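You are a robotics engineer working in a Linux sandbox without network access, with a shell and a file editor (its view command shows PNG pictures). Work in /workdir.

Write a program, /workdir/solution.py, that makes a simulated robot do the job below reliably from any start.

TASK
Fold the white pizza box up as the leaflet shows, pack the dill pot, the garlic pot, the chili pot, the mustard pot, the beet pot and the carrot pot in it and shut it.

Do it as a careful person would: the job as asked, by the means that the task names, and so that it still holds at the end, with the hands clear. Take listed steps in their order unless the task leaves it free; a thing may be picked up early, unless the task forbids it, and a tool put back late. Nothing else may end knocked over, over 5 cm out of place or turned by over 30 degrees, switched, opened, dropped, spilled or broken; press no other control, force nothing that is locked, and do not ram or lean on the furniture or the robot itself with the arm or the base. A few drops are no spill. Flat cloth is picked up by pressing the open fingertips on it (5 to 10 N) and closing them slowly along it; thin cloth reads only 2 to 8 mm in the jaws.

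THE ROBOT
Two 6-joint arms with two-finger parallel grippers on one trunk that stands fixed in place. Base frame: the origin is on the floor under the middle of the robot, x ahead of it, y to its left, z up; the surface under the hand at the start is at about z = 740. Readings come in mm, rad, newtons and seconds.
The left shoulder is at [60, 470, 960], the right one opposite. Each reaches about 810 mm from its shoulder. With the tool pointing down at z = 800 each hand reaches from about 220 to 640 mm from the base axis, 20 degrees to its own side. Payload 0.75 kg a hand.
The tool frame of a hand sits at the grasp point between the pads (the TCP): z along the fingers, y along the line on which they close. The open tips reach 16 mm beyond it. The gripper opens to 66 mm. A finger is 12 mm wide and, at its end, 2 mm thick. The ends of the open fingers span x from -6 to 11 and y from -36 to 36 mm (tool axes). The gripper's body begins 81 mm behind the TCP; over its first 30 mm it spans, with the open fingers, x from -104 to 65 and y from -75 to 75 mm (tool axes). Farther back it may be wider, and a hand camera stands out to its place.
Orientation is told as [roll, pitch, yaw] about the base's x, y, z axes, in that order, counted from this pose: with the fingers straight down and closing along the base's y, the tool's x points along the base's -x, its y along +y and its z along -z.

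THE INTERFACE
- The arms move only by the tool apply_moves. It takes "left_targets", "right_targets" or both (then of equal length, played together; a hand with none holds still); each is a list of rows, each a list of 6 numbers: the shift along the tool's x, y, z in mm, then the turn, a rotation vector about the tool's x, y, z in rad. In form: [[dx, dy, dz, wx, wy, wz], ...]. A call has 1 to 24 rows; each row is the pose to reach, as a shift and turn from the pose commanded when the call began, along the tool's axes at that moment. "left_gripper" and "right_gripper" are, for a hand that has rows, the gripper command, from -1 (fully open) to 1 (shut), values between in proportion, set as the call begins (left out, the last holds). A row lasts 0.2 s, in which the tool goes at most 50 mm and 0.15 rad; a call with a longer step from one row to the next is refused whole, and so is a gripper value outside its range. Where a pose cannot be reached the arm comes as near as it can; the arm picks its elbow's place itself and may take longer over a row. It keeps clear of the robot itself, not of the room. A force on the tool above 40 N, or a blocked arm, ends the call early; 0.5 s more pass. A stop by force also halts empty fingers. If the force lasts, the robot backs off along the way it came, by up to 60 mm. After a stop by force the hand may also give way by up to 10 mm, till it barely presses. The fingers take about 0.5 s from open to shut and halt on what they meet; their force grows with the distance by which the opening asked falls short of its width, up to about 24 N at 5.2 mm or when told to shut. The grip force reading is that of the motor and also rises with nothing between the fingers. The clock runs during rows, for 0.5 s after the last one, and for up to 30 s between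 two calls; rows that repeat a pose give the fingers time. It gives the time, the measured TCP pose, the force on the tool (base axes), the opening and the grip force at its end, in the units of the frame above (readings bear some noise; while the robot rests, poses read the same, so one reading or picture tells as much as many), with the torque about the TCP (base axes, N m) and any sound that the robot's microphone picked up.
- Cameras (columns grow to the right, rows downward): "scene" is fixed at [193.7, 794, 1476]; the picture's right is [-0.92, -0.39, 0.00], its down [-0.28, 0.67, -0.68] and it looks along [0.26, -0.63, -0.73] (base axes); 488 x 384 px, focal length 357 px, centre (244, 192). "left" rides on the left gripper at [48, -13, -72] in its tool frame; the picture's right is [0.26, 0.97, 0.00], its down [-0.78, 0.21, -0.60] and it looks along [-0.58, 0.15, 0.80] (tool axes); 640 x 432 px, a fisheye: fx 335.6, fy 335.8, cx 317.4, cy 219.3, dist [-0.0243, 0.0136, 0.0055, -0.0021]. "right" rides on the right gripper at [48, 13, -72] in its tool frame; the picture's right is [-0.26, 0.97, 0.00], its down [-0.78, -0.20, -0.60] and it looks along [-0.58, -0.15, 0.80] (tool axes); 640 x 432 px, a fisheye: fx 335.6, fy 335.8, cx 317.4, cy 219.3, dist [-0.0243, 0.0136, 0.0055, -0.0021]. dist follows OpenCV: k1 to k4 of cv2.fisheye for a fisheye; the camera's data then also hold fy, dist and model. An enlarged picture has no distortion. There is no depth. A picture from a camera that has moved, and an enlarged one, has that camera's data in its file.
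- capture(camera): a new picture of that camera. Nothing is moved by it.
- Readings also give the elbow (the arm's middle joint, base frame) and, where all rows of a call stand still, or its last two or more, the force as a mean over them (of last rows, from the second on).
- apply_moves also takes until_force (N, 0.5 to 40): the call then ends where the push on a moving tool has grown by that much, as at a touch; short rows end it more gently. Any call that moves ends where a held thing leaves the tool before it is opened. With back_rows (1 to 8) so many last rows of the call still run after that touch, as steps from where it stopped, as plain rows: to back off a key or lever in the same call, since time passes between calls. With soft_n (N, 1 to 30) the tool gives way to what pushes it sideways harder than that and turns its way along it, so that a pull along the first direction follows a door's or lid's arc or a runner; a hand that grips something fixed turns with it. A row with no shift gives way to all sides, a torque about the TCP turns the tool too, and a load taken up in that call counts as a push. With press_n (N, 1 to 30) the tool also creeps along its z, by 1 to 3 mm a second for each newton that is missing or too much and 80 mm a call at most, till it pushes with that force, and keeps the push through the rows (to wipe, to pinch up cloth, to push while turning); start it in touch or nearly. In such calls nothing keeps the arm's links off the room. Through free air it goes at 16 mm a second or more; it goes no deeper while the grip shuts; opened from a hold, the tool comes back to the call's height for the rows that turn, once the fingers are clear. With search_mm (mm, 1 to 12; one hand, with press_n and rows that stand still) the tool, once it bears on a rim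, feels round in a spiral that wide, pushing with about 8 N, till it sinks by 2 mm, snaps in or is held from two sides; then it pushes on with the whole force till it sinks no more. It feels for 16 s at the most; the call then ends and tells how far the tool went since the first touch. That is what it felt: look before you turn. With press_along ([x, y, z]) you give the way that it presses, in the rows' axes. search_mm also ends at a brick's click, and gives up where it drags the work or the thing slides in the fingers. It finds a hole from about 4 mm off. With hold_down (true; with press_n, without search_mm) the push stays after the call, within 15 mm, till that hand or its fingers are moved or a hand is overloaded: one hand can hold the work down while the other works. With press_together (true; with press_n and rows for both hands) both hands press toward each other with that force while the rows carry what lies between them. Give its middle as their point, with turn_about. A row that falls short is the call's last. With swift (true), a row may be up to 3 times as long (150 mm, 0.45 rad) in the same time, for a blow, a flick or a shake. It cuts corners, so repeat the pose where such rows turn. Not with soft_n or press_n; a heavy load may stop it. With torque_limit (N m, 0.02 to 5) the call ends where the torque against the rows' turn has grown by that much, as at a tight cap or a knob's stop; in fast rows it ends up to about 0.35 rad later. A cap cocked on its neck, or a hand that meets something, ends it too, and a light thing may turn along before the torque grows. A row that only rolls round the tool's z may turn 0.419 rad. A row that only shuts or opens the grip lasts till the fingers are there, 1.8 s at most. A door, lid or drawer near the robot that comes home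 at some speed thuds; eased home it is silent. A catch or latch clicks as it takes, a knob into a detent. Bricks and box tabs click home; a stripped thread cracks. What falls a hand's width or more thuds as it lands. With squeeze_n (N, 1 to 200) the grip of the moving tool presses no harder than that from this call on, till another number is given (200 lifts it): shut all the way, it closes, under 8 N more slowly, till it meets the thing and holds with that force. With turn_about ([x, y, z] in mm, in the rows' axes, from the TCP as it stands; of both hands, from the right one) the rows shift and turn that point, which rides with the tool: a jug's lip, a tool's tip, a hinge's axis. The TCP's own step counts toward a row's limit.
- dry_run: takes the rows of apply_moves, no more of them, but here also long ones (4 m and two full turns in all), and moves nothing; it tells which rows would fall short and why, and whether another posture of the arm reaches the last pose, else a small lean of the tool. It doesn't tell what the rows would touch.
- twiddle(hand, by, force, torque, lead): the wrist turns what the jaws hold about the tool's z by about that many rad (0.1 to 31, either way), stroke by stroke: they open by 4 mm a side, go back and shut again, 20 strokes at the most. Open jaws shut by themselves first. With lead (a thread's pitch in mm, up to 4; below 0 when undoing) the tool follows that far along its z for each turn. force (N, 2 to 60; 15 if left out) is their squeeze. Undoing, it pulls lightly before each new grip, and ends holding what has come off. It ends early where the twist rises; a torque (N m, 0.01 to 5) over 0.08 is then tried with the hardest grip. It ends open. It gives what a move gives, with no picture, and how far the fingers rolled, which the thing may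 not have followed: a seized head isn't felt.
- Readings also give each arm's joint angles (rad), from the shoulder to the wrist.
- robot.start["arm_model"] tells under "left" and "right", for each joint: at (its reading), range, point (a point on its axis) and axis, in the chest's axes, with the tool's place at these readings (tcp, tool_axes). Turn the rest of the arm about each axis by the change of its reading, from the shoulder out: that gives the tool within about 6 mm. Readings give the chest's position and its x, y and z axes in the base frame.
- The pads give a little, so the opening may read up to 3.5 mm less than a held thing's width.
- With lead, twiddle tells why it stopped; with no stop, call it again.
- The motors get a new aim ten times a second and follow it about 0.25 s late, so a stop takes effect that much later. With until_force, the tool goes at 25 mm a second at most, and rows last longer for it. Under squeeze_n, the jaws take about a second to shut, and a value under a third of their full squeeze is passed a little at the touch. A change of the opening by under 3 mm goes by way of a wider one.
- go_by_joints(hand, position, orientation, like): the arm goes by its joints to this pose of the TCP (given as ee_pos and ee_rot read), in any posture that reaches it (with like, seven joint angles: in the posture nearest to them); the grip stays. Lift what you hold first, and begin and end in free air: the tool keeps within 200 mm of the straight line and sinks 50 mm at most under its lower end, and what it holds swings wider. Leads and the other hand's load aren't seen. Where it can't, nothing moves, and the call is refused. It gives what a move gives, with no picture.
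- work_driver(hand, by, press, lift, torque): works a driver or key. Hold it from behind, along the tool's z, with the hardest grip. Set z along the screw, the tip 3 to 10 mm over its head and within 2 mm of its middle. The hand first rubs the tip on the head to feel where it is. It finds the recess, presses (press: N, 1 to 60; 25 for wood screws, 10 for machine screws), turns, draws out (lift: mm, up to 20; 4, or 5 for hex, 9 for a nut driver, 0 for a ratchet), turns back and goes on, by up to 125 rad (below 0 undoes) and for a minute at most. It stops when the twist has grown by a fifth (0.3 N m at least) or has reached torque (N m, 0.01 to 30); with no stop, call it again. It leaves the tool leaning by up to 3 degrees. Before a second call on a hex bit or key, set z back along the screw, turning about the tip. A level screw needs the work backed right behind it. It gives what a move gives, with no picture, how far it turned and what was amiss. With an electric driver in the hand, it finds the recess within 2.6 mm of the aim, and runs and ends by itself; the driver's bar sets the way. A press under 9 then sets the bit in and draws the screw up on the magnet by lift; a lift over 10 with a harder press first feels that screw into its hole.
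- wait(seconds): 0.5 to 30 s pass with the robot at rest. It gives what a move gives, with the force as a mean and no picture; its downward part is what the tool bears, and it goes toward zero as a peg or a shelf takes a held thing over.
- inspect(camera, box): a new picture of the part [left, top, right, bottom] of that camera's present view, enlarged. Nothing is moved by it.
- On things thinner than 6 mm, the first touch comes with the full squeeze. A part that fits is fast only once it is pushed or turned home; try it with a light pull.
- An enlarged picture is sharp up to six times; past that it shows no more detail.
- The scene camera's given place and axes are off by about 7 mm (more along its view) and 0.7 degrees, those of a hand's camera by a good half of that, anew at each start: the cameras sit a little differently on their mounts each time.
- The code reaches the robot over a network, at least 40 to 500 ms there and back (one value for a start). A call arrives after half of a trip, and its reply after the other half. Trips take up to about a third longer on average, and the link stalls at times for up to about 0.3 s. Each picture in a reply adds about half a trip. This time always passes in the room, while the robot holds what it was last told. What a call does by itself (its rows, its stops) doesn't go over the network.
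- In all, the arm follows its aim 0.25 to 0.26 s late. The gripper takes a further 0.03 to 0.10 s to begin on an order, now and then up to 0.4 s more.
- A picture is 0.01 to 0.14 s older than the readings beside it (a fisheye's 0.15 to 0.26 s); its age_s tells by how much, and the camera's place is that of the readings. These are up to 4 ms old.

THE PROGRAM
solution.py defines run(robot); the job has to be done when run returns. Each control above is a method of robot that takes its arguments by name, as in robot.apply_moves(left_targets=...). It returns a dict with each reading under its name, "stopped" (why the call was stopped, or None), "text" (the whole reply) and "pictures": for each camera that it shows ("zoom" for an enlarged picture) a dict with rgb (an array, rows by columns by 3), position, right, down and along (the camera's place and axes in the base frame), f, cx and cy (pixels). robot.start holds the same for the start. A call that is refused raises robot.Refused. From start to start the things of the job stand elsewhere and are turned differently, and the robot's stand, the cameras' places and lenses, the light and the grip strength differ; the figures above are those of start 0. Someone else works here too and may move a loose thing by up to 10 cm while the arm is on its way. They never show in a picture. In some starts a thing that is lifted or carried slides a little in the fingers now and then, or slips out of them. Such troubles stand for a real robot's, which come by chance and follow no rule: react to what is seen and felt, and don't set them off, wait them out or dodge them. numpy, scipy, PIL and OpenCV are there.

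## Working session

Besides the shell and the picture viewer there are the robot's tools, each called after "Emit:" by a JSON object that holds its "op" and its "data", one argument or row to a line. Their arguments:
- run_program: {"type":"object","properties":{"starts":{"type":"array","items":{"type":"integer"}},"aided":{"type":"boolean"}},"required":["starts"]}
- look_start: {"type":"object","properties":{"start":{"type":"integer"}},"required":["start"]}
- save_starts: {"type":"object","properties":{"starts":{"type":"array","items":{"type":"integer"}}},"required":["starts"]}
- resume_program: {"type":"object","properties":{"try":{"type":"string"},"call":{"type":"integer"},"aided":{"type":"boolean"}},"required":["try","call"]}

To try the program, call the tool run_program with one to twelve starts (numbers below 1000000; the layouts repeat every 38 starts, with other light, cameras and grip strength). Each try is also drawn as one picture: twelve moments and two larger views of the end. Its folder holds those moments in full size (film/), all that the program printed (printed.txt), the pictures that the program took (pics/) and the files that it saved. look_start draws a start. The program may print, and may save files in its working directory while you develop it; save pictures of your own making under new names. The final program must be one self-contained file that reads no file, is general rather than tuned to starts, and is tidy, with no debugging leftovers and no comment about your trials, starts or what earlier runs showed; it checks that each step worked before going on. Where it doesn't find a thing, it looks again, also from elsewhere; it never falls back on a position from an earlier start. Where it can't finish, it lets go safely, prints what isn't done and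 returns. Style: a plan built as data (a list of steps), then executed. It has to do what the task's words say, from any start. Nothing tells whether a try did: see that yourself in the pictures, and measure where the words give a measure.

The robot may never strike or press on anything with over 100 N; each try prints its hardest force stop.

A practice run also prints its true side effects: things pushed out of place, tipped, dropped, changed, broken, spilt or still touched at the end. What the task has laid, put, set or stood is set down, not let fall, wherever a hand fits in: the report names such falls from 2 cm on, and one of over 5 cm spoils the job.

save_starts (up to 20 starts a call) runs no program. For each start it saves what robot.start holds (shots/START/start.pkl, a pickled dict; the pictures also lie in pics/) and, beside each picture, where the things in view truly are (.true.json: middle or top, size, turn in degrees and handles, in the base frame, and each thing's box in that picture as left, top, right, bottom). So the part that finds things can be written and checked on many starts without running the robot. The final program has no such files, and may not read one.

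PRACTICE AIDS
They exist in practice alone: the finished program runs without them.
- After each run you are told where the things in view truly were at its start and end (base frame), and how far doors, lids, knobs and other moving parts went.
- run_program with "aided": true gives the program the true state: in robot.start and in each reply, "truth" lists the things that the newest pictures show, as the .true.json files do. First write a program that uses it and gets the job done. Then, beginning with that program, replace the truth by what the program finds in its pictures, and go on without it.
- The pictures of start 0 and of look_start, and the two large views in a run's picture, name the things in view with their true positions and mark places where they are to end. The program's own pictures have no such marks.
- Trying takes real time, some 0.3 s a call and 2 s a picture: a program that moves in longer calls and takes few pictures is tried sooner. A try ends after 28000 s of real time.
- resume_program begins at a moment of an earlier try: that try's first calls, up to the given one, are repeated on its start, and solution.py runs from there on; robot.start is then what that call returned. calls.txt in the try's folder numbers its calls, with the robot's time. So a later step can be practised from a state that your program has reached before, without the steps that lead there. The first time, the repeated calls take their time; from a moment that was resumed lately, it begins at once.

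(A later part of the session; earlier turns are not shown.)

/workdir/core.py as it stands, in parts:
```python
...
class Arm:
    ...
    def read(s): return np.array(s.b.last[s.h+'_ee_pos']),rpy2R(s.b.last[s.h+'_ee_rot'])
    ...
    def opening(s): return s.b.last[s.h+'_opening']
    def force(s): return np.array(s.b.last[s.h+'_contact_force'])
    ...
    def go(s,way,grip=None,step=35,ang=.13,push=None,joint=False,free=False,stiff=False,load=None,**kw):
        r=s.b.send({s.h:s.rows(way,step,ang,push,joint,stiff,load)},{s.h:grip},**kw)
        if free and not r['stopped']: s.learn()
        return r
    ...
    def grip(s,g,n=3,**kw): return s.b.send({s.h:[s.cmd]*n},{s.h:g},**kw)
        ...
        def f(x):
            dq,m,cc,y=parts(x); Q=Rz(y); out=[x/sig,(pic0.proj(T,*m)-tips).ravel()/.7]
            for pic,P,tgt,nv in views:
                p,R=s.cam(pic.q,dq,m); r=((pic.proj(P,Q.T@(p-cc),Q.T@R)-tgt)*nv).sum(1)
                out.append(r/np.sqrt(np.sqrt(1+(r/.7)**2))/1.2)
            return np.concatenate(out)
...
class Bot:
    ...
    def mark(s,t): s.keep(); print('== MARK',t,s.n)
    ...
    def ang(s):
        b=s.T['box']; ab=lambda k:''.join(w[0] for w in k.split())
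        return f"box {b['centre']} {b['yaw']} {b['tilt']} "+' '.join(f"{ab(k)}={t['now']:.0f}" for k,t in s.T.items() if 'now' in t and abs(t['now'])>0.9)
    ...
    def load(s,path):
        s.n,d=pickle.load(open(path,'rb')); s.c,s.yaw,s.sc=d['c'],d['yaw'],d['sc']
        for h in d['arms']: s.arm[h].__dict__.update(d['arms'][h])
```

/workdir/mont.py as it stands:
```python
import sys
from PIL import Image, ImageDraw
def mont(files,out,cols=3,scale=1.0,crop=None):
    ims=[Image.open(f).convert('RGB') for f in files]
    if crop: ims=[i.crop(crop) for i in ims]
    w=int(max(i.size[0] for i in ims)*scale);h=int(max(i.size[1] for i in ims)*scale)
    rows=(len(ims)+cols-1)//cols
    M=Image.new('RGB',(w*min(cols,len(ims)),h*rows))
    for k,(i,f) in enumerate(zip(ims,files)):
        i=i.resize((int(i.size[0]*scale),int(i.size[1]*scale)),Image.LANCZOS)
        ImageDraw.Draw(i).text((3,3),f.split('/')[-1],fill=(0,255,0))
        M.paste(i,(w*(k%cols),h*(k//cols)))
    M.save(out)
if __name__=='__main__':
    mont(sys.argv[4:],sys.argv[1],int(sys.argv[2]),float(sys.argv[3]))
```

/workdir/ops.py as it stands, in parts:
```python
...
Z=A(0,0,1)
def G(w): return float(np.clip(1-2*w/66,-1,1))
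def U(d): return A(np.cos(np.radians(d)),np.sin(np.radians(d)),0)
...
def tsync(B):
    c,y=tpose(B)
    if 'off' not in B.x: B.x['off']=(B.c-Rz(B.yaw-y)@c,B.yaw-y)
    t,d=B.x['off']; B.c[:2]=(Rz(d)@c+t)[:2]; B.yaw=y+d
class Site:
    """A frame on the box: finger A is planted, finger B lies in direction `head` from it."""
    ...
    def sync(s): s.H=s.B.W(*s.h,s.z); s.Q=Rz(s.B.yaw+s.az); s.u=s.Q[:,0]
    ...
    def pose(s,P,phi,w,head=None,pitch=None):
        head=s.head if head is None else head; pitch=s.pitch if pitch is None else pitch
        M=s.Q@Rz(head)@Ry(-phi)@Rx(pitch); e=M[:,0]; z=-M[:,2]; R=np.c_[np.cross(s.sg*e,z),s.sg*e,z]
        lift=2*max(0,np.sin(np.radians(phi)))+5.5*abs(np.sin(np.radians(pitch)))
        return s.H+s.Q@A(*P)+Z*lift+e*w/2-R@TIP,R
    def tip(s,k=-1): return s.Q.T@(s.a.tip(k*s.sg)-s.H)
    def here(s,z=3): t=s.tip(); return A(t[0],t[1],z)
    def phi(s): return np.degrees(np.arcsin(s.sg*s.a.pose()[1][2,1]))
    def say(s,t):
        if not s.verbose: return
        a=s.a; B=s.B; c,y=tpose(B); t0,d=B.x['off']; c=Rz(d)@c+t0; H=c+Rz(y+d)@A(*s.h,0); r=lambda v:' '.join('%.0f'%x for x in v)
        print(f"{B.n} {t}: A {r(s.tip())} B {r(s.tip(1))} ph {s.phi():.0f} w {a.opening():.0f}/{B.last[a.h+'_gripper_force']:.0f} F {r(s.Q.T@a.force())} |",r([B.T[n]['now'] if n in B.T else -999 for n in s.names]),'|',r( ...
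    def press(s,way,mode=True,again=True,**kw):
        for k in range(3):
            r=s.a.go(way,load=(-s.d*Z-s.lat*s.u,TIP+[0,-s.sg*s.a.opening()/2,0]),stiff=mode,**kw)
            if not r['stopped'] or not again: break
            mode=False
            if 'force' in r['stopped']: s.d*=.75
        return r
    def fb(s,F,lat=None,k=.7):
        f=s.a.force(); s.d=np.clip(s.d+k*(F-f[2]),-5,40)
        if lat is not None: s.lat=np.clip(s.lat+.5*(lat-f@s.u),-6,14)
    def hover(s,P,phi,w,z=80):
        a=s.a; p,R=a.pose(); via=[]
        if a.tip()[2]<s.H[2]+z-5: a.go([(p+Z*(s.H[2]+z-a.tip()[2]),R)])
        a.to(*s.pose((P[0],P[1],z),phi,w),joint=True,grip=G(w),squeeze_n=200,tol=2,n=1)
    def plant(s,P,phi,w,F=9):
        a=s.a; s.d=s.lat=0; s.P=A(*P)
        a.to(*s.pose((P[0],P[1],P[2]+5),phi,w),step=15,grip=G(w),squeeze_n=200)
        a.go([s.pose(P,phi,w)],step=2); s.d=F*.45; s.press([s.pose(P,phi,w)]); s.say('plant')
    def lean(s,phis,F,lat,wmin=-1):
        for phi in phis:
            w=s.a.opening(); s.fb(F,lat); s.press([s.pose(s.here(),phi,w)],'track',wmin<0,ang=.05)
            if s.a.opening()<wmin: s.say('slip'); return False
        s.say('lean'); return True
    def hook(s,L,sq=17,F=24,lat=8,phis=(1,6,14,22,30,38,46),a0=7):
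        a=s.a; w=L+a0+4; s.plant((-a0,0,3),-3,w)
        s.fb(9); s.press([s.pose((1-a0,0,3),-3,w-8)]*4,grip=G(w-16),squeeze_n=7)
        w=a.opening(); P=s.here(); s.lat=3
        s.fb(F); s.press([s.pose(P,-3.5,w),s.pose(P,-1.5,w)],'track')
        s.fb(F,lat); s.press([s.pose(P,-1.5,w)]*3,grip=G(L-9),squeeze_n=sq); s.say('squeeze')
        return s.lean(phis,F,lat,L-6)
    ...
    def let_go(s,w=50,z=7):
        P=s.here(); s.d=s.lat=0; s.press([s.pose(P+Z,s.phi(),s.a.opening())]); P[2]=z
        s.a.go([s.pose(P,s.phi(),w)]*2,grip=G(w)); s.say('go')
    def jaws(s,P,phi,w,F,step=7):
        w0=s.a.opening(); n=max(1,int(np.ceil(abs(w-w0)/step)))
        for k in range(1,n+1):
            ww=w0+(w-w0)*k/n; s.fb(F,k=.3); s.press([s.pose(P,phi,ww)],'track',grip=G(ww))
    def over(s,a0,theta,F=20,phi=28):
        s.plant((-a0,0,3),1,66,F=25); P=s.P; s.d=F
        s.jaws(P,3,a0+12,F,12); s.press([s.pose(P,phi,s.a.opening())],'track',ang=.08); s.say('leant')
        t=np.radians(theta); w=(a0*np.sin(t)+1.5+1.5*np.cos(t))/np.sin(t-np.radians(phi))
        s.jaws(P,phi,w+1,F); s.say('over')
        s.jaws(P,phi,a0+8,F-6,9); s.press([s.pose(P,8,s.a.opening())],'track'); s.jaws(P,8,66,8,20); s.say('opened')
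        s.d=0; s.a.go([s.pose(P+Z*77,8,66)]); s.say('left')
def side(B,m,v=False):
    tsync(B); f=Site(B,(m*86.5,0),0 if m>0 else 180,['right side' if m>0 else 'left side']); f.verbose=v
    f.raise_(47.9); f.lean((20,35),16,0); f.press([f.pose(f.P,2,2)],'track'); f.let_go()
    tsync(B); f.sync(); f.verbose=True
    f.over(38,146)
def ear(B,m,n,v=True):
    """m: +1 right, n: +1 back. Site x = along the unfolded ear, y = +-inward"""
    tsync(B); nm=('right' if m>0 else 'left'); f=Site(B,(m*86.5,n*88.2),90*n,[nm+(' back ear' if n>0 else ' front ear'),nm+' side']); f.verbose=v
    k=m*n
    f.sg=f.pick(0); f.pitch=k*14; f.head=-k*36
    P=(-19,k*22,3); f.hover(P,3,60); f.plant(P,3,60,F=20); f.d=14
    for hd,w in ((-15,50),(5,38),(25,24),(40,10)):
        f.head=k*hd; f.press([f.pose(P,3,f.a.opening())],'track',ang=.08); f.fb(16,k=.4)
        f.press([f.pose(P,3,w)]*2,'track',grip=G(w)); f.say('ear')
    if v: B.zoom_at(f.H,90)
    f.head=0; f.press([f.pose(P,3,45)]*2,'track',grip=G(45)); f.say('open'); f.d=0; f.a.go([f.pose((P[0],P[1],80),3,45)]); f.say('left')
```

Emit:
{"op": "resume_program", "data": {
  "try": "014_start15",
  "call": 24,
  "aided": true
}}

```text
start 15: the program ran to its end; ended at 229 s after 142 calls; force stops 1, the hardest at 40 N; side effects: none; picture: runs/031_start15/film.png
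truly, at the start (base frame, mm): white pizza box middle [395.0, 236.0, 741.0], turned -11.0 degrees; dill pot middle [514.0, -20.0, 752.0], turned -24.0 degrees; white pizza box inside top [396.0, 237.0, 743.0], turned -11.0 degrees; garlic pot middle [583.0, -192.0, 752.0], turned -119.0 degrees; chili pot middle [393.0, -92.0, 752.0], turned 168.0 degrees; mustard pot middle [468.0, -202.0, 752.0], turned -83.0 degrees; beet pot middle [368.0, -21.0, 752.0], turned 66.0 degrees; carrot pot middle [496.0, -120.0, 752.0], turned 120.0 degrees; white pizza box front wall middle [374.0, 122.0, 741.0], turned to -0.0 degrees (shut 90.0, open 0.0); white pizza box wall top middle [369.0, 95.0, 741.0], turned to -0.0 degrees (shut 90.0, open 0.0); white pizza box left side middle [286.0, 256.0, 741.0], turned to 0.0 degrees (shut 90.0, open 0.0); white pizza box left front ear middle [265.0, 140.0, 741.0], turned to -0.0 degrees (shut 90.0, open 0.0); white pizza box inner wall middle [364.0, 68.0, 741.0], turned to 0.0 degrees (shut 90.0, open 0.0); white pizza box right side middle [504.0, 215.0, 741.0], turned to 0.0 degrees (shut 90.0, open 0.0); white pizza box right front ear middle [482.0, 100.0, 741.0], turned to -0.0 degrees (shut 90.0, open 0.0); white pizza box back wall middle [416.0, 349.0, 741.0], turned to -0.0 degrees (shut 90.0, open 0.0)
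truly, at the end (base frame, mm): white pizza box middle [340.0, 248.0, 742.0], turned -12.0 degrees; dill pot middle [514.0, -20.0, 752.0], turned -24.0 degrees; white pizza box inside top [341.0, 250.0, 743.0], turned -12.0 degrees; garlic pot middle [583.0, -192.0, 752.0], turned -119.0 degrees; chili pot middle [393.0, -92.0, 752.0], turned 168.0 degrees; mustard pot middle [468.0, -202.0, 752.0], turned -83.0 degrees; beet pot middle [368.0, -21.0, 752.0], turned 66.0 degrees; carrot pot middle [496.0, -120.0, 752.0], turned 120.0 degrees; white pizza box right front ear middle [423.0, 110.0, 746.0], turned to -0.4 degrees (shut 90.0, open 0.0); white pizza box front wall middle [316.0, 135.0, 742.0], turned to 0.1 degrees (shut 90.0, open 0.0); white pizza box wall top middle [310.0, 108.0, 742.0], turned to -0.1 degrees (shut 90.0, open 0.0); white pizza box right side middle [448.0, 224.0, 746.0], turned to 10.1 degrees (shut 90.0, open 0.0); white pizza box inner wall middle [304.0, 82.0, 742.0], turned to -0.0 degrees (shut 90.0, open 0.0); white pizza box left front ear middle [222.0, 153.0, 764.0], turned to -0.1 degrees (shut 90.0, open 0.0); white pizza box left side middle [247.0, 268.0, 764.0], turned to 68.1 degrees (shut 90.0, open 0.0); white pizza box right back ear middle [472.0, 337.0, 746.0], turned to 0.3 degrees (shut 90.0, open 0.0)
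truly, parts that move: white pizza box front wall turns from 90 (shut) to 0 (open) degrees: -0 at the start, -0 to 0.7 on the way, 0.1 at the end; white pizza box wall top turns from 90 (shut) to 0 (open) degrees: -0 at the start, -0.1 to -0 on the way, -0.1 at the end; white pizza box left side turns from 90 (shut) to 0 (open) degrees: 0 at the start, 0 to 131.8 on the way, 68.1 at the end; white pizza box left front ear turns from 90 (shut) to 0 (open) degrees: -0 at the start, -0.1 to -0 on the way, -0.1 at the end; white pizza box inner wall turns from 90 (shut) to 0 (open) degrees: 0 at the start, 0 to 0 on the way, -0 at the end; white pizza box right side turns from 90 (shut) to 0 (open) degrees: 0 at the start, 0 to 36.8 on the way, 10.1 at the end; white pizza box right front ear turns from 90 (shut) to 0 (open) degrees: -0 at the start, -0.6 to 0.4 on the way, -0.4 at the end; white pizza box back wall turns from 90 (shut) to 0 (open) degrees: -0 at the start, -0 to 1.2 on the way, 0.1 at the end
77 plant: A -37 0 3 B 29 0 4 ph 1 w 66/0 F -1 0 16 | 61 | 0 0 0 
80 leant: A -34 -1 4 B 8 -1 26 ph 28 w 48/0 F 5 -3 25 | 96 | 2 -0 -0 
84 over: A -32 -1 4 B -10 -1 16 ph 29 w 25/0 F 8 -4 23 | 132 | 2 -0 -0 
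89 opened: A -39 -0 4 B 26 -0 12 ph 7 w 66/0 F -5 4 6 | 69 | -5 0 0 
90 left: A -39 -1 81 B 27 -0 90 ph 8 w 66/0 F 1 0 -2 | 69 | -4 -0 -0 
   TXT 106 stopped in row 3 (left hand): the force on the tool passed its limit at 40 N ; 
132 plant: A -37 -0 2 B 29 -1 4 ph 1 w 66/0 F 2 0 15 | 6 | -23 -1 -2 
135 leant: A -39 1 4 B 7 2 28 ph 28 w 52/4 F 6 -3 14 | 37 | -33 2 -2 
139 over: A -38 4 3 B -17 4 14 ph 28 w 23/0 F 7 -2 19 | 12 | -39 3 -2 
145 opened: A -42 4 3 B 24 3 11 ph 7 w 66/0 F -6 4 22 | 8 | -44 3 -2 
146 left: A -40 0 77 B 25 -0 86 ph 8 w 66/0 F 1 -1 -3 | 10 | -44 3 -2 
== MARK sides 146
155 plant: A -19 -22 4 B 29 14 7 ph 3 w 60/0 F -2 -3 15 | -1 9 | -0 0 0 
157 ear: A -19 -22 5 B 29 -9 7 ph 3 w 50/0 F 4 4 10 | -0 10 | 1 1 0 
159 ear: A -19 -22 5 B 19 -26 7 ph 3 w 38/0 F 3 4 8 | -0 10 | 4 1 -0 
161 ear: A -19 -22 5 B 2 -32 6 ph 3 w 24/0 F 2 3 18 | -0 10 | 6 1 -0 
163 ear: A -19 -23 5 B -12 -30 5 ph 3 w 10/0 F -1 -3 20 | -0 10 | 7 -1 -1 
165 open: A -18 -21 5 B 26 -22 7 ph 3 w 44/0 F 3 6 7 | -0 10 | 4 2 0 
166 left: A -20 -23 79 B 25 -23 81 ph 3 w 45/0 F -0 0 -2 | -0 10 | 4 1 -0 
== MARK ear 166
```

```bash
cd /workdir; python3 - <<'E'
s=open('ops.py').read()
s=s.replace("        if not s.verbose: return\n","")
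s=s.replace("""        print(f"{B.n} {t}: A""","""        log(s.verbose,f"{B.n} {t}: A""")
s=s.replace("def G(w)","""def log(v,*a):
    if v: print(*a)
    with open('log.txt','a') as f: print(*a,file=f)
def G(w)""")
i=s.index("    def hook("); j=s.index("    def jaws(")
s=s[:i]+'''    def stroke(s,L,th,a0=7,sq=20,F=24,lat=7,top=46):
        """one pinch of the flap's edge, then a lean. True once the flap folds under the pinch."""
        a=s.a; e=L*np.cos(np.radians(th)); w=min(66,e+a0+5); s.plant((-a0,0,3),-3,w)
        s.fb(10); s.press([s.pose((.5-a0,0,3),-3,w-6)]*3,grip=G(w-12),squeeze_n=7)
        w=a.opening(); P=s.here(); s.lat=3
        s.fb(F); s.press([s.pose(P,-3.5,w),s.pose(P,-1.5,w)],'track')
        s.fb(F,lat); s.press([s.pose(P,-1.5,w)]*3,grip=G(w-14),squeeze_n=sq); s.say('squeeze')
        w=a.opening(); ok=s.lean((1,6,14,22,30,38,top) if th<3 else (5,15,30,top),F,lat,w-9)
        s.release()
    def release(s,w=60):
        s.lat=0; s.d=min(s.d,12); P=s.here(); ph=s.phi(); s.press([s.pose(P,ph,s.a.opening())]); s.jaws(P,ph,w,9,30)
        s.d=0; s.a.go([s.pose(P+Z*5,ph,w),s.pose(P+Z*5,0,w)]); s.say('released')
    def raise_(s,L,a0=7,ang=None):
        s.hover((-a0,0),-3,min(66,L+a0+5)); ang=ang or (lambda:s.B.T[s.names[0]]['now'])
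        for k in range(7):
            th=ang()
            if th>33: break
            s.stroke(L,th,a0); tsync(s.B); s.sync()
        return th
    def clamp(s,L,th,a0=7,top=42):
        w=min(66,L*np.cos(np.radians(th))+a0+5); s.plant((-a0,0,3),-1,w,F=25); s.d=18; P=s.P
        s.jaws(P,0,w-12,18,6); s.say('start'); s.press([s.pose(P,8,s.a.opening())],'track'); s.jaws(P,8,3,18,10); s.say('clamp')
        s.press([s.pose(P,8,2)]*2,grip=1,squeeze_n=200)
        for ph in (25,top): s.fb(16); s.press([s.pose(P,ph,2)],'track',ang=.08)
        s.say('lean'); s.d=12; s.press([s.pose(P,4,2)],'track'); s.jaws(P,4,50,9,25); s.say('open')
        s.d=0; s.a.go([s.pose(P+Z*5,4,50)])
'''+s[j:]
s=s.replace("""    f.raise_(47.9); f.lean((20,35),16,0); f.press([f.pose(f.P,2,2)],'track'); f.let_go()
    tsync(B); f.sync(); f.verbose=True
    f.over(38,146)""","""    th=f.raise_(47.9); f.clamp(47.9,th); tsync(B); f.sync()
    if over: f.over(40,over)""").replace("def side(B,m,v=False):","def side(B,m,v=False,over=150):")
s=s.replace("s.jaws(P,phi,w+1,F); s.say('over')","""s.jaws(P,phi,w+6,F)
        a0=-s.tip()[0]; s.jaws(P,phi,(a0*np.sin(t)+1.5+1.5*np.cos(t))/np.sin(t-np.radians(phi))+1,F); s.say('over')""")
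open('ops.py','w').write(s)
E
cat > solution.py <<'E'
import sys; sys.path.insert(0,'/workdir')
from ops import *
def run(robot):
    B=Bot(robot); B.load('/workdir/runs/014_start15/cal.pkl'); a=B.L
    side(B,-1,True); side(B,1,True); B.mark('sides')
    ear(B,1,-1); B.mark('ear')
E
```

```text
(no output)
```

Emit:
{"op": "resume_program", "data": {
  "try": "014_start15",
  "call": 24,
  "aided": true
}}

```text
start 15: the program ran to its end; ended at 375 s after 262 calls; force stops 8, the hardest at 58 N; side effects: none; picture: runs/032_start15/film.png
truly, at the start (base frame, mm): white pizza box middle [395.0, 236.0, 741.0], turned -11.0 degrees; dill pot middle [514.0, -20.0, 752.0], turned -24.0 degrees; white pizza box inside top [396.0, 237.0, 743.0], turned -11.0 degrees; garlic pot middle [583.0, -192.0, 752.0], turned -119.0 degrees; chili pot middle [393.0, -92.0, 752.0], turned 168.0 degrees; mustard pot middle [468.0, -202.0, 752.0], turned -83.0 degrees; beet pot middle [368.0, -21.0, 752.0], turned 66.0 degrees; carrot pot middle [496.0, -120.0, 752.0], turned 120.0 degrees; white pizza box front wall middle [374.0, 122.0, 741.0], turned to -0.0 degrees (shut 90.0, open 0.0); white pizza box wall top middle [369.0, 95.0, 741.0], turned to -0.0 degrees (shut 90.0, open 0.0); white pizza box left side middle [286.0, 256.0, 741.0], turned to 0.0 degrees (shut 90.0, open 0.0); white pizza box left front ear middle [265.0, 140.0, 741.0], turned to -0.0 degrees (shut 90.0, open 0.0); white pizza box inner wall middle [364.0, 68.0, 741.0], turned to 0.0 degrees (shut 90.0, open 0.0); white pizza box right side middle [504.0, 215.0, 741.0], turned to 0.0 degrees (shut 90.0, open 0.0); white pizza box right front ear middle [482.0, 100.0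, 741.0], turned to -0.0 degrees (shut 90.0, open 0.0); white pizza box back wall middle [416.0, 349.0, 741.0], turned to -0.0 degrees (shut 90.0, open 0.0)
truly, at the end (base frame, mm): white pizza box middle [312.0, 266.0, 741.0], turned -13.0 degrees; dill pot middle [514.0, -20.0, 752.0], turned -24.0 degrees; white pizza box inside top [312.0, 268.0, 743.0], turned -13.0 degrees; garlic pot middle [583.0, -192.0, 752.0], turned -119.0 degrees; chili pot middle [393.0, -92.0, 752.0], turned 168.0 degrees; mustard pot middle [468.0, -202.0, 752.0], turned -83.0 degrees; beet pot middle [368.0, -21.0, 752.0], turned 66.0 degrees; carrot pot middle [496.0, -120.0, 752.0], turned 120.0 degrees; white pizza box right front ear middle [389.0, 127.0, 752.0], turned to 0.2 degrees (shut 90.0, open 0.0); white pizza box right side middle [417.0, 241.0, 752.0], turned to 26.8 degrees (shut 90.0, open 0.0); white pizza box front wall middle [285.0, 154.0, 742.0], turned to 0.8 degrees (shut 90.0, open 0.0); white pizza box wall top middle [278.0, 127.0, 742.0], turned to 0.1 degrees (shut 90.0, open 0.0); white pizza box inner wall middle [272.0, 101.0, 743.0], turned to -0.1 degrees (shut 90.0, open 0.0); white pizza box left front ear middle [193.0, 174.0, 764.0], turned to -0.2 degrees (shut 90.0, open 0.0); white pizza box right back ear middle [443.0, 353.0, 752.0], turned to 0.3 degrees (shut 90.0, open 0.0); white pizza box left side middle [221.0, 288.0, 765.0], turned to 72.6 degrees (shut 90.0, open 0.0)
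truly, parts that move: white pizza box front wall turns from 90 (shut) to 0 (open) degrees: -0 at the start, -0 to 2.1 on the way, 0.8 at the end; white pizza box wall top turns from 90 (shut) to 0 (open) degrees: -0 at the start, -0.1 to 0.1 on the way, 0.1 at the end; white pizza box left side turns from 90 (shut) to 0 (open) degrees: 0 at the start, 0 to 137.7 on the way, 72.6 at the end; white pizza box left front ear turns from 90 (shut) to 0 (open) degrees: -0 at the start, -5.4 to -0 on the way, -0.2 at the end; white pizza box inner wall turns from 90 (shut) to 0 (open) degrees: 0 at the start, -0.1 to 0 on the way, -0.1 at the end; white pizza box right side turns from 90 (shut) to 0 (open) degrees: 0 at the start, 0 to 134.2 on the way, 26.8 at the end; white pizza box right front ear turns from 90 (shut) to 0 (open) degrees: -0 at the start, -0.2 to 0.8 on the way, 0.2 at the end; white pizza box back wall turns from 90 (shut) to 0 (open) degrees: -0 at the start, -0 to 0.9 on the way, 0.1 at the end
| 26 | 0 0 0 
199 squeeze: A -2 1 2 B 33 1 1 ph -1 w 36/10 F 3 -0 21 | 37 | -3 0 0 
   TXT 200 stopped in row 3 (left hand): the held thing left the tool; 
   TXT 201 stopped in row 4 (left hand): the force on the tool passed its limit at 54 N ; 
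   TXT 202 stopped in row 4 (left hand): the force on the tool passed its limit at 55 N ; 
   TXT 203 stopped in row 2 (left hand): the force on the tool passed its limit at 58 N ; 
203 lean: A -8 0 10 B 23 0 26 ph 27 w 35/4 F -1 1 2 | 53 | -13 0 0 
206 released: A -6 0 8 B 54 1 8 ph -0 w 60/0 F -2 1 1 | 27 | -9 3 2 
213 plant: A -9 0 3 B 44 1 -0 ph -4 w 53/0 F -5 2 18 | 27 | 0 0 0 
216 squeeze: A -1 0 2 B 30 1 1 ph -3 w 31/7 F 3 0 22 | 43 | -2 -0 0 
   TXT 217 stopped in row 3 (left hand): the held thing left the tool; 
   TXT 218 stopped in row 4 (left hand): the force on the tool passed its limit at 44 N ; 
   TXT 219 stopped in row 4 (left hand): the force on the tool passed its limit at 54 N ; 
   TXT 220 stopped in row 3 (left hand): the force on the tool passed its limit at 56 N ; 
220 lean: A -14 -1 4 B 13 -1 17 ph 26 w 30/1 F -0 1 3 | 74 | -13 -0 -0 
223 released: A -13 -1 7 B 47 -0 8 ph 0 w 60/0 F -3 0 0 | 40 | -14 2 0 
230 plant: A -6 -0 2 B 43 0 1 ph -1 w 49/1 F -4 2 19 | 38 | -1 1 0 
233 start: A -6 -0 3 B 30 0 3 ph 0 w 37/1 F 6 -3 16 | 47 | -2 1 0 
   TXT 238 stopped in row 1 (left hand): the held thing left the tool; 
239 clamp: A -8 1 3 B -5 1 3 ph 8 w 3/3 F 0 1 24 | 91 | -7 2 1 
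242 lean: A -11 0 3 B -10 0 4 ph 41 w 2/30 F -0 -2 24 | 125 | -9 3 1 
245 open: A -11 -2 3 B 40 -3 6 ph 3 w 51/2 F -7 2 13 | 65 | -7 1 -2 
253 plant: A -42 1 3 B 24 1 3 ph 1 w 66/0 F 0 1 20 | 65 | 0 0 0 
256 leant: A -42 0 4 B 3 2 27 ph 28 w 51/0 F 6 -3 12 | 100 | 0 1 -0 
260 over: A -43 3 4 B -20 3 16 ph 27 w 26/2 F 8 -2 17 | 134 | -7 2 -0 
265 opened: A -45 3 3 B 20 2 11 ph 7 w 66/1 F -8 4 26 | 72 | -10 2 -0 
266 left: A -38 -0 80 B 27 -1 89 ph 8 w 66/0 F -0 -0 -2 | 72 | -10 2 -0 
== MARK sides 266
275 plant: A -18 -20 4 B 30 15 8 ph 3 w 59/0 F -0 1 11 | 0 11 | -1 -28 -1 11
277 ear: A -18 -20 4 B 29 -8 7 ph 3 w 49/0 F 3 5 9 | 0 10 | 0 -27 -2 10
279 ear: A -19 -21 4 B 19 -25 6 ph 3 w 38/0 F 3 4 9 | 0 10 | 2 -27 -2 10
281 ear: A -20 -21 4 B 2 -31 5 ph 3 w 24/0 F 2 2 18 | 0 9 | 4 -28 -2 9
283 ear: A -19 -23 4 B -12 -29 5 ph 3 w 10/0 F -2 -3 14 | 0 8 | 5 -30 -2 8
285 open: A -17 -21 5 B 28 -22 7 ph 3 w 44/0 F 3 6 6 | 0 6 | 4 -28 -2 6
286 left: A -19 -22 79 B 26 -22 81 ph 3 w 45/0 F 0 -0 -1 | 0 27 | 3 -30 -2 
== MARK ear 286
```

```bash
cd /workdir; head -52 runs/032_start15/printed.txt | cut -c1-110; python3 mont.py v/a.png 3 0.9 runs/032_start15/film/{09,10,11}*.png runs/032_start15/pics/*zoom.png
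```

```text
34 plant: A -7 0 4 B 53 -0 1 ph -3 w 60/0 F 0 0 15 | 0 | 0 0 0 
37 squeeze: A -0 0 4 B 47 0 2 ph -1 w 48/18 F 5 -1 21 | 1 | 0 0 -0 
44 lean: A -3 -0 4 B 25 -0 33 ph 46 w 40/0 F 4 -0 24 | 0 | 1 1 -0 
47 released: A -5 -0 10 B 56 -0 10 ph -0 w 61/0 F -2 1 -2 | 0 | 1 -1 -1 
53 plant: A -11 1 5 B 50 1 1 ph -4 w 61/1 F 3 -2 10 | 0 | 0 0 0 
56 squeeze: A -3 2 3 B 47 2 2 ph -1 w 50/18 F 6 -1 20 | 2 | -0 0 0 
60 slip: A 3 2 4 B 38 1 18 ph 23 w 37/0 F 7 -1 21 | 3 | -1 1 0 1
63 released: A 2 2 10 B 61 2 10 ph -0 w 60/0 F -2 1 -3 | 5 | -3 1 2 
70 plant: A -8 -1 4 B 51 -1 1 ph -3 w 60/0 F 1 -1 16 | 5 | 0 0 0 
73 squeeze: A -1 -1 3 B 48 -1 2 ph -1 w 49/17 F 6 -2 20 | 7 | 1 -0 -0 
77 lean: A 1 -1 4 B 32 -1 37 ph 46 w 44/17 F 6 -2 24 | 54 | 1 0 -0 
80 released: A 0 -1 10 B 61 -1 10 ph -0 w 60/0 F -2 0 -2 | 24 | 2 -0 -0 
87 plant: A -7 0 4 B 48 -0 1 ph -3 w 55/0 F 0 -0 17 | 24 | 0 0 0 
90 squeeze: A -1 -0 4 B 42 -0 3 ph -1 w 43/16 F 8 -1 23 | 28 | 2 0 -0 
   TXT 91 stopped in row 3 (left hand): the force on the tool passed its limit at 40 N ; 
94 lean: A -1 -0 4 B 27 -0 34 ph 46 w 41/10 F 8 -2 25 | 69 | -1 1 -0 
97 released: A 0 -1 8 B 60 -1 7 ph -0 w 60/0 F -3 1 -2 | 34 | 2 -0 -1 
104 plant: A -10 1 4 B 42 2 2 ph -2 w 52/0 F 1 -0 17 | 34 | -1 0 0 
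106 start: A -7 1 4 B 34 1 4 ph -0 w 41/4 F 2 0 24 | 41 | -0 0 -0 
   TXT 110 stopped in row 1 (left hand): the held thing left the tool; 
112 clamp: A -2 1 3 B 2 1 4 ph 9 w 3/3 F 8 -3 22 | 92 | -0 1 -0 
115 lean: A -4 1 3 B -2 1 5 ph 42 w 2/30 F 8 -3 13 | 126 | -3 1 -0 
118 open: A -10 -1 4 B 40 -1 7 ph 4 w 51/2 F -6 2 7 | 65 | -5 -1 -0 
123 plant: A -38 -2 3 B 27 -2 4 ph 1 w 66/0 F 2 -1 23 | 65 | 0 0 0 
126 leant: A -36 -2 4 B 7 -2 27 ph 28 w 50/0 F 5 -2 24 | 95 | 1 0 0 
131 over: A -32 -1 4 B -13 -1 15 ph 30 w 23/6 F 8 -3 21 | 138 | 1 0 -0 
137 opened: A -41 -0 3 B 24 -1 12 ph 8 w 66/0 F -6 2 6 | 74 | -7 1 0 
138 left: A -40 -1 80 B 25 -1 89 ph 8 w 66/0 F -0 0 -3 | 74 | -6 1 0 
147 plant: A -6 -0 3 B 53 -0 -0 ph -3 w 59/0 F -8 1 8 | 0 | 0 0 0 
150 squeeze: A -4 0 2 B 45 -0 1 ph -1 w 50/18 F 7 -2 20 | 2 | -2 0 -0 
154 slip: A -2 1 3 B 33 1 18 ph 22 w 38/0 F 6 -3 20 | 4 | -6 1 -0 
157 released: A -2 1 7 B 57 1 7 ph 0 w 60/0 F -3 2 1 | 5 | -9 1 -1 
164 plant: A -9 0 3 B 50 -0 -1 ph -3 w 59/0 F -4 0 12 | 5 | 0 0 0 
167 squeeze: A -4 1 2 B 44 1 1 ph -1 w 48/18 F 6 -1 19 | 8 | -3 1 0 
   TXT 170 stopped in row 3 (left hand): the force on the tool passed its limit at 40 N ; 
171 lean: A -10 1 3 B 19 1 31 ph 45 w 40/0 F 12 -3 32 | 3 | -15 2 -0 2
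174 released: A -9 2 7 B 52 2 8 ph 0 w 60/0 F -3 2 1 | 6 | -16 2 -1 
181 plant: A -8 1 3 B 52 1 -1 ph -3 w 60/0 F -2 1 11 | 6 | 0 0 0 
184 squeeze: A -2 1 2 B 43 1 1 ph -1 w 46/17 F 6 -1 17 | 9 | -4 0 -0 
188 lean: A -5 0 3 B 26 1 35 ph 46 w 44/17 F 4 -1 28 | 56 | -5 1 0 
191 released: A -3 0 7 B 57 0 7 ph 0 w 60/0 F -2 1 0 | 26 | -5 1 0 
196 plant: A -7 1 2 B 47 1 -1 ph -3 w 54/0 F 0 -0 12 | 26 | 0 0 0 
199 squeeze: A -2 1 2 B 33 1 1 ph -1 w 36/10 F 3 -0 21 | 37 | -3 0 0 
   TXT 200 stopped in row 3 (left hand): the held thing left the tool; 
   TXT 201 stopped in row 4 (left hand): the force on the tool passed its limit at 54 N ; 
   TXT 202 stopped in row 4 (left hand): the force on the tool passed its limit at 55 N ; 
   TXT 203 stopped in row 2 (left hand): the force on the tool passed its limit at 58 N ; 
203 lean: A -8 0 10 B 23 0 26 ph 27 w 35/4 F -1 1 2 | 53 | -13 0 0 
206 released: A -6 0 8 B 54 1 8 ph -0 w 60/0 F -2 1 1 | 27 | -9 3 2 
213 plant: A -9 0 3 B 44 1 -0 ph -4 w 53/0 F -5 2 18 | 27 | 0 0 0 
216 squeeze: A -1 0 2 B 30 1 1 ph -3 w 31/7 F 3 0 22 | 43 | -2 -0 0 
   TXT 217 stopped in row 3 (left hand): the held thing left the tool; 
```

View /workdir/v/a.png

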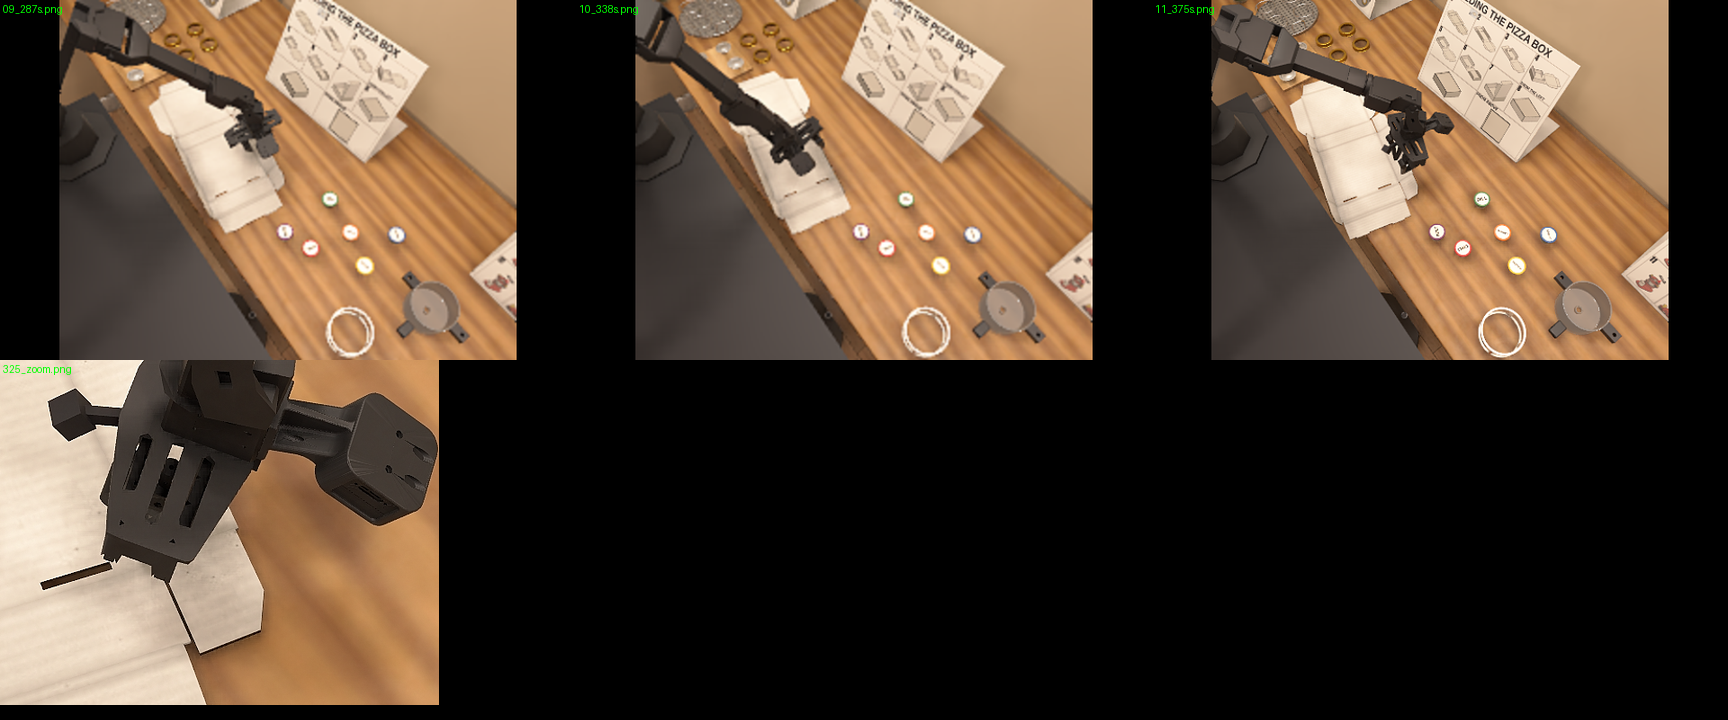

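```bash
cd /workdir; cat > solution.py <<'E'
import sys; sys.path.insert(0,'/workdir')
from ops import *
def run(robot):
    B=Bot(robot); B.load('/workdir/runs/014_start15/cal.pkl'); a=B.L; tsync(B)
    f=Site(B,(40,0),0,['right side']); f.hover((0,0),0,50); f.plant((0,0,3),2,50,F=5)
    def pn(way,F,**kw):
        r=a.go(way,stiff='track',press_n=F,press_along=list(a.cmd[1].T@-Z),**kw); print(r['clock']); return r
    P=f.P
    r=pn([f.pose(P,2,50)]*3,20); f.say('p20'); print(r['text'][-400:])
    a.grip(None,2); f.say('plain')
    r=pn([f.pose(P,2,50)]*3,20,hold_down=True); f.say('p20 hold'); print(r['text'][-200:])
    for ph in (15,30,45): pn([f.pose(P,ph,50)],20,ang=.05,hold_down=True); f.say(ph)
    a.grip(None,2); f.say('plain')
    pn([f.pose(P,2,50)],20,ang=.05); f.say('back')
    pn([f.pose(P,45,50)],20,ang=.05); f.say('fwd')
    pn([f.pose(P,45,25)]*4,20,grip=G(25)); f.say('close')
    pn([f.pose(P,45,60)]*4,20,grip=G(60)); f.say('open')
    a.go([f.pose(P+Z*20,45,60)]); f.say('up'); a.grip(None,2); f.say('plain')
E
```

```text
(no output)
```

Emit:
{"op": "resume_program", "data": {
  "try": "014_start15",
  "call": 24,
  "aided": true
}}

```text
start 15: the program ran to its end; ended at 79 s after 22 calls; force stops 0; side effects: tb box is still touched; picture: runs/033_start15/film.png
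truly, at the start (base frame, mm): white pizza box middle [395.0, 236.0, 741.0], turned -11.0 degrees; dill pot middle [514.0, -20.0, 752.0], turned -24.0 degrees; white pizza box inside top [396.0, 237.0, 743.0], turned -11.0 degrees; garlic pot middle [583.0, -192.0, 752.0], turned -119.0 degrees; chili pot middle [393.0, -92.0, 752.0], turned 168.0 degrees; mustard pot middle [468.0, -202.0, 752.0], turned -83.0 degrees; beet pot middle [368.0, -21.0, 752.0], turned 66.0 degrees; carrot pot middle [496.0, -120.0, 752.0], turned 120.0 degrees; white pizza box front wall middle [374.0, 122.0, 741.0], turned to -0.0 degrees (shut 90.0, open 0.0); white pizza box wall top middle [369.0, 95.0, 741.0], turned to -0.0 degrees (shut 90.0, open 0.0); white pizza box left side middle [286.0, 256.0, 741.0], turned to 0.0 degrees (shut 90.0, open 0.0); white pizza box left front ear middle [265.0, 140.0, 741.0], turned to -0.0 degrees (shut 90.0, open 0.0); white pizza box inner wall middle [364.0, 68.0, 741.0], turned to 0.0 degrees (shut 90.0, open 0.0); white pizza box right side middle [504.0, 215.0, 741.0], turned to 0.0 degrees (shut 90.0, open 0.0); white pizza box right front ear middle [482.0, 100.0, 741.0], turned to -0.0 degrees (shut 90.0, open 0.0); white pizza box back wall middle [416.0, 349.0, 741.0], turned to -0.0 degrees (shut 90.0, open 0.0)
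truly, at the end (base frame, mm): white pizza box middle [405.0, 230.0, 741.0], turned -11.0 degrees; dill pot middle [514.0, -20.0, 752.0], turned -24.0 degrees; white pizza box inside top [406.0, 231.0, 743.0], turned -11.0 degrees; garlic pot middle [583.0, -192.0, 752.0], turned -119.0 degrees; chili pot middle [393.0, -92.0, 752.0], turned 168.0 degrees; mustard pot middle [468.0, -202.0, 752.0], turned -83.0 degrees; beet pot middle [368.0, -21.0, 752.0], turned 66.0 degrees; carrot pot middle [496.0, -120.0, 752.0], turned 120.0 degrees; white pizza box right side middle [514.0, 209.0, 742.0], turned to 0.1 degrees (shut 90.0, open 0.0); white pizza box front wall middle [384.0, 116.0, 742.0], turned to 0.0 degrees (shut 90.0, open 0.0); white pizza box back wall middle [427.0, 343.0, 742.0], turned to 0.0 degrees (shut 90.0, open 0.0); white pizza box right front ear middle [492.0, 94.0, 742.0], turned to 0.0 degrees (shut 90.0, open 0.0); white pizza box right back ear middle [535.0, 323.0, 742.0], turned to 0.1 degrees (shut 90.0, open 0.0); white pizza box wall top middle [379.0, 89.0, 742.0], turned to 0.0 degrees (shut 90.0, open 0.0); white pizza box left side middle [297.0, 250.0, 742.0], turned to 0.0 degrees (shut 90.0, open 0.0); white pizza box inner wall middle [374.0, 62.0, 742.0], turned to 0.0 degrees (shut 90.0, open 0.0)
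truly, parts that move: white pizza box front wall turns from 90 (shut) to 0 (open) degrees: -0 at the start, -0 to -0 on the way, 0 at the end; white pizza box wall top turns from 90 (shut) to 0 (open) degrees: -0 at the start, -0 to -0 on the way, 0 at the end; white pizza box left side turns from 90 (shut) to 0 (open) degrees: 0 at the start, 0 to 0 on the way, 0 at the end; white pizza box left front ear turns from 90 (shut) to 0 (open) degrees: -0 at the start, -0 to -0 on the way, -0 at the end; white pizza box inner wall turns from 90 (shut) to 0 (open) degrees: 0 at the start, 0 to 0 on the way, 0 at the end; white pizza box right side turns from 90 (shut) to 0 (open) degrees: 0 at the start, 0 to 0.1 on the way, 0.1 at the end; white pizza box right front ear turns from 90 (shut) to 0 (open) degrees: -0 at the start, -0 to -0 on the way, 0 at the end; white pizza box back wall turns from 90 (shut) to 0 (open) degrees: -0 at the start, -0 to 0.1 on the way, 0 at the end
33 plant: A 3 -2 4 B 53 -2 6 ph 2 w 50/0 F -0 0 1 | 0 | 0 0 0 
57.5
34 p20: A 4 -3 3 B 56 -2 5 ph 3 w 52/5 F -12 4 27 | 0 | 1 -1 -0 
_mean force: [0.32, -0.36, -0.08]
right_wrist_torque: [0.0, 0.04, 0.01]
right_opening: 66.1
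right_gripper_force: 0.0
right_joint angles: [-1.278, -0.213, 0.0, 1.763, 0.017, 1.609, -0.23]
right_elbow: [58.9, -463.1, 1264.7]
left joints allow a turn about the tool's z of: [1.745, -4.189]
chest position: [-0.5, -0.2, 960.0]
chest axes: [[1.0, 0.0, 0.0006], [0.0, 1.0, 0.0001], [-0.0006, -0.0001, 1.0]]
35 plain: A 5 -3 3 B 56 -3 5 ph 3 w 52/4 F -11 5 26 | 0 | 2 -1 -0 
59.7
36 p20 hold: A 5 -3 3 B 56 -3 5 ph 3 w 51/3 F -8 3 22 | 0 | 2 -1 -0 
[58.9, -463.1, 1264.7]
left joints allow a turn about the tool's z of: [1.745, -4.189]
chest position: [-0.4, -0.2, 960.0]
chest axes: [[1.0, 0.0, 0.0005], [0.0, 1.0, 0.0001], [-0.0005, -0.0001, 1.0]]
61.4
37 15: A 9 -5 3 B 57 -5 17 ph 17 w 50/1 F -8 3 21 | 0 | 5 -2 0 
63.2
38 30: A 10 -6 4 B 52 -5 30 ph 32 w 50/0 F -7 1 19 | 0 | 8 -3 0 
65.0
39 45: A 12 -7 4 B 44 -6 39 ph 47 w 48/0 F -4 0 20 | 0 | 10 -3 0 
40 plain: A 12 -7 4 B 44 -7 39 ph 47 w 48/0 F -3 0 20 | 0 | 10 -3 0 
69.9
41 back: A 15 -7 3 B 65 -8 7 ph 5 w 50/0 F -4 2 26 | 0 | 12 -4 -0 
73.7
42 fwd: A 14 -8 4 B 46 -8 39 ph 48 w 47/0 F -9 3 29 | 0 | 12 -4 -0 
75.2
43 close: A 16 -6 4 B 31 -6 21 ph 48 w 23/0 F 3 -1 20 | 0 | 12 -4 -0 
76.6
44 open: A 17 -6 3 B 56 -6 47 ph 49 w 58/0 F -5 3 21 | 0 | 12 -5 -0 
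45 up: A 4 -4 5 B 45 -4 47 ph 46 w 59/0 F 2 -1 2 | 0 | 11 -4 -0 
46 plain: A 3 -3 5 B 44 -3 47 ph 46 w 59/0 F 2 -0 2 | 0 | 11 -4 -0
```

```bash
cd /workdir; python3 - <<'E'
s=open('ops.py').read()
s=s.replace("""    def fb(s,F,lat=None,k=.7):
        f=s.a.force(); s.d=np.clip(s.d+k*(F-f[2]),-5,40)
        if lat is not None: s.lat=np.clip(s.lat+.5*(lat-f@s.u),-6,14)""","""    def fb(s,F,lat=None,k=.4):
        f=s.a.force()
        if not s.B.last['stopped']: s.d+=k*(F-f[2])
        s.d=np.clip(s.d,F-9,F+6)
        if lat is not None: s.lat=lat""")
i=s.index("    def stroke("); j=s.index("    def release(")
s=s[:i]+'''    def stroke(s,L,th,a0=13,sq=18,F=22,lat=6,top=44):
        a=s.a; e=L*np.cos(np.radians(th)); w=min(66,e+a0+5); s.plant((-a0,0,3),-2.5,w)
        s.fb(10); s.press([s.pose((.5-a0,0,3),-2.5,w-6)]*3,grip=G(w-12),squeeze_n=7)
        w=a.opening(); P=s.here(); s.lat=3
        s.d=F-4; s.press([s.pose(P,-3.5,w),s.pose(P,-1.5,w)],'track')
        s.fb(F,lat); s.press([s.pose(P,-1.5,w)]*3,grip=G(w-16),squeeze_n=sq); s.say('squeeze')
        w=a.opening(); ok=s.lean((5,14,24,34,top) if th<3 else (5,15,30,top),F,lat,w-11)
        s.release()
'''+s[j:]
s=s.replace("def raise_(s,L,a0=7,","def raise_(s,L,a0=13,")
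s=s.replace("P=(-19,k*22,3); f.hover(P,3,60); f.plant(P,3,60,F=20); f.d=14","f.head=-k*44; P=(-19,k*21,3); f.hover(P,3,66); f.plant(P,3,66,F=20); f.d=14")
s=s.replace("((-15,50),(5,38),(25,24),(40,10))","((-36,56),(-15,48),(5,38),(25,24),(40,10))")
open('ops.py','w').write(s)
E
cat > solution.py <<'E'
import sys; sys.path.insert(0,'/workdir')
from ops import *
def run(robot):
    B=Bot(robot); B.load('/workdir/runs/014_start15/cal.pkl'); a=B.L
    side(B,-1,True); side(B,1,True); B.mark('sides')
    ear(B,1,-1); B.mark('ear')
E
```

```text
(no output)
```

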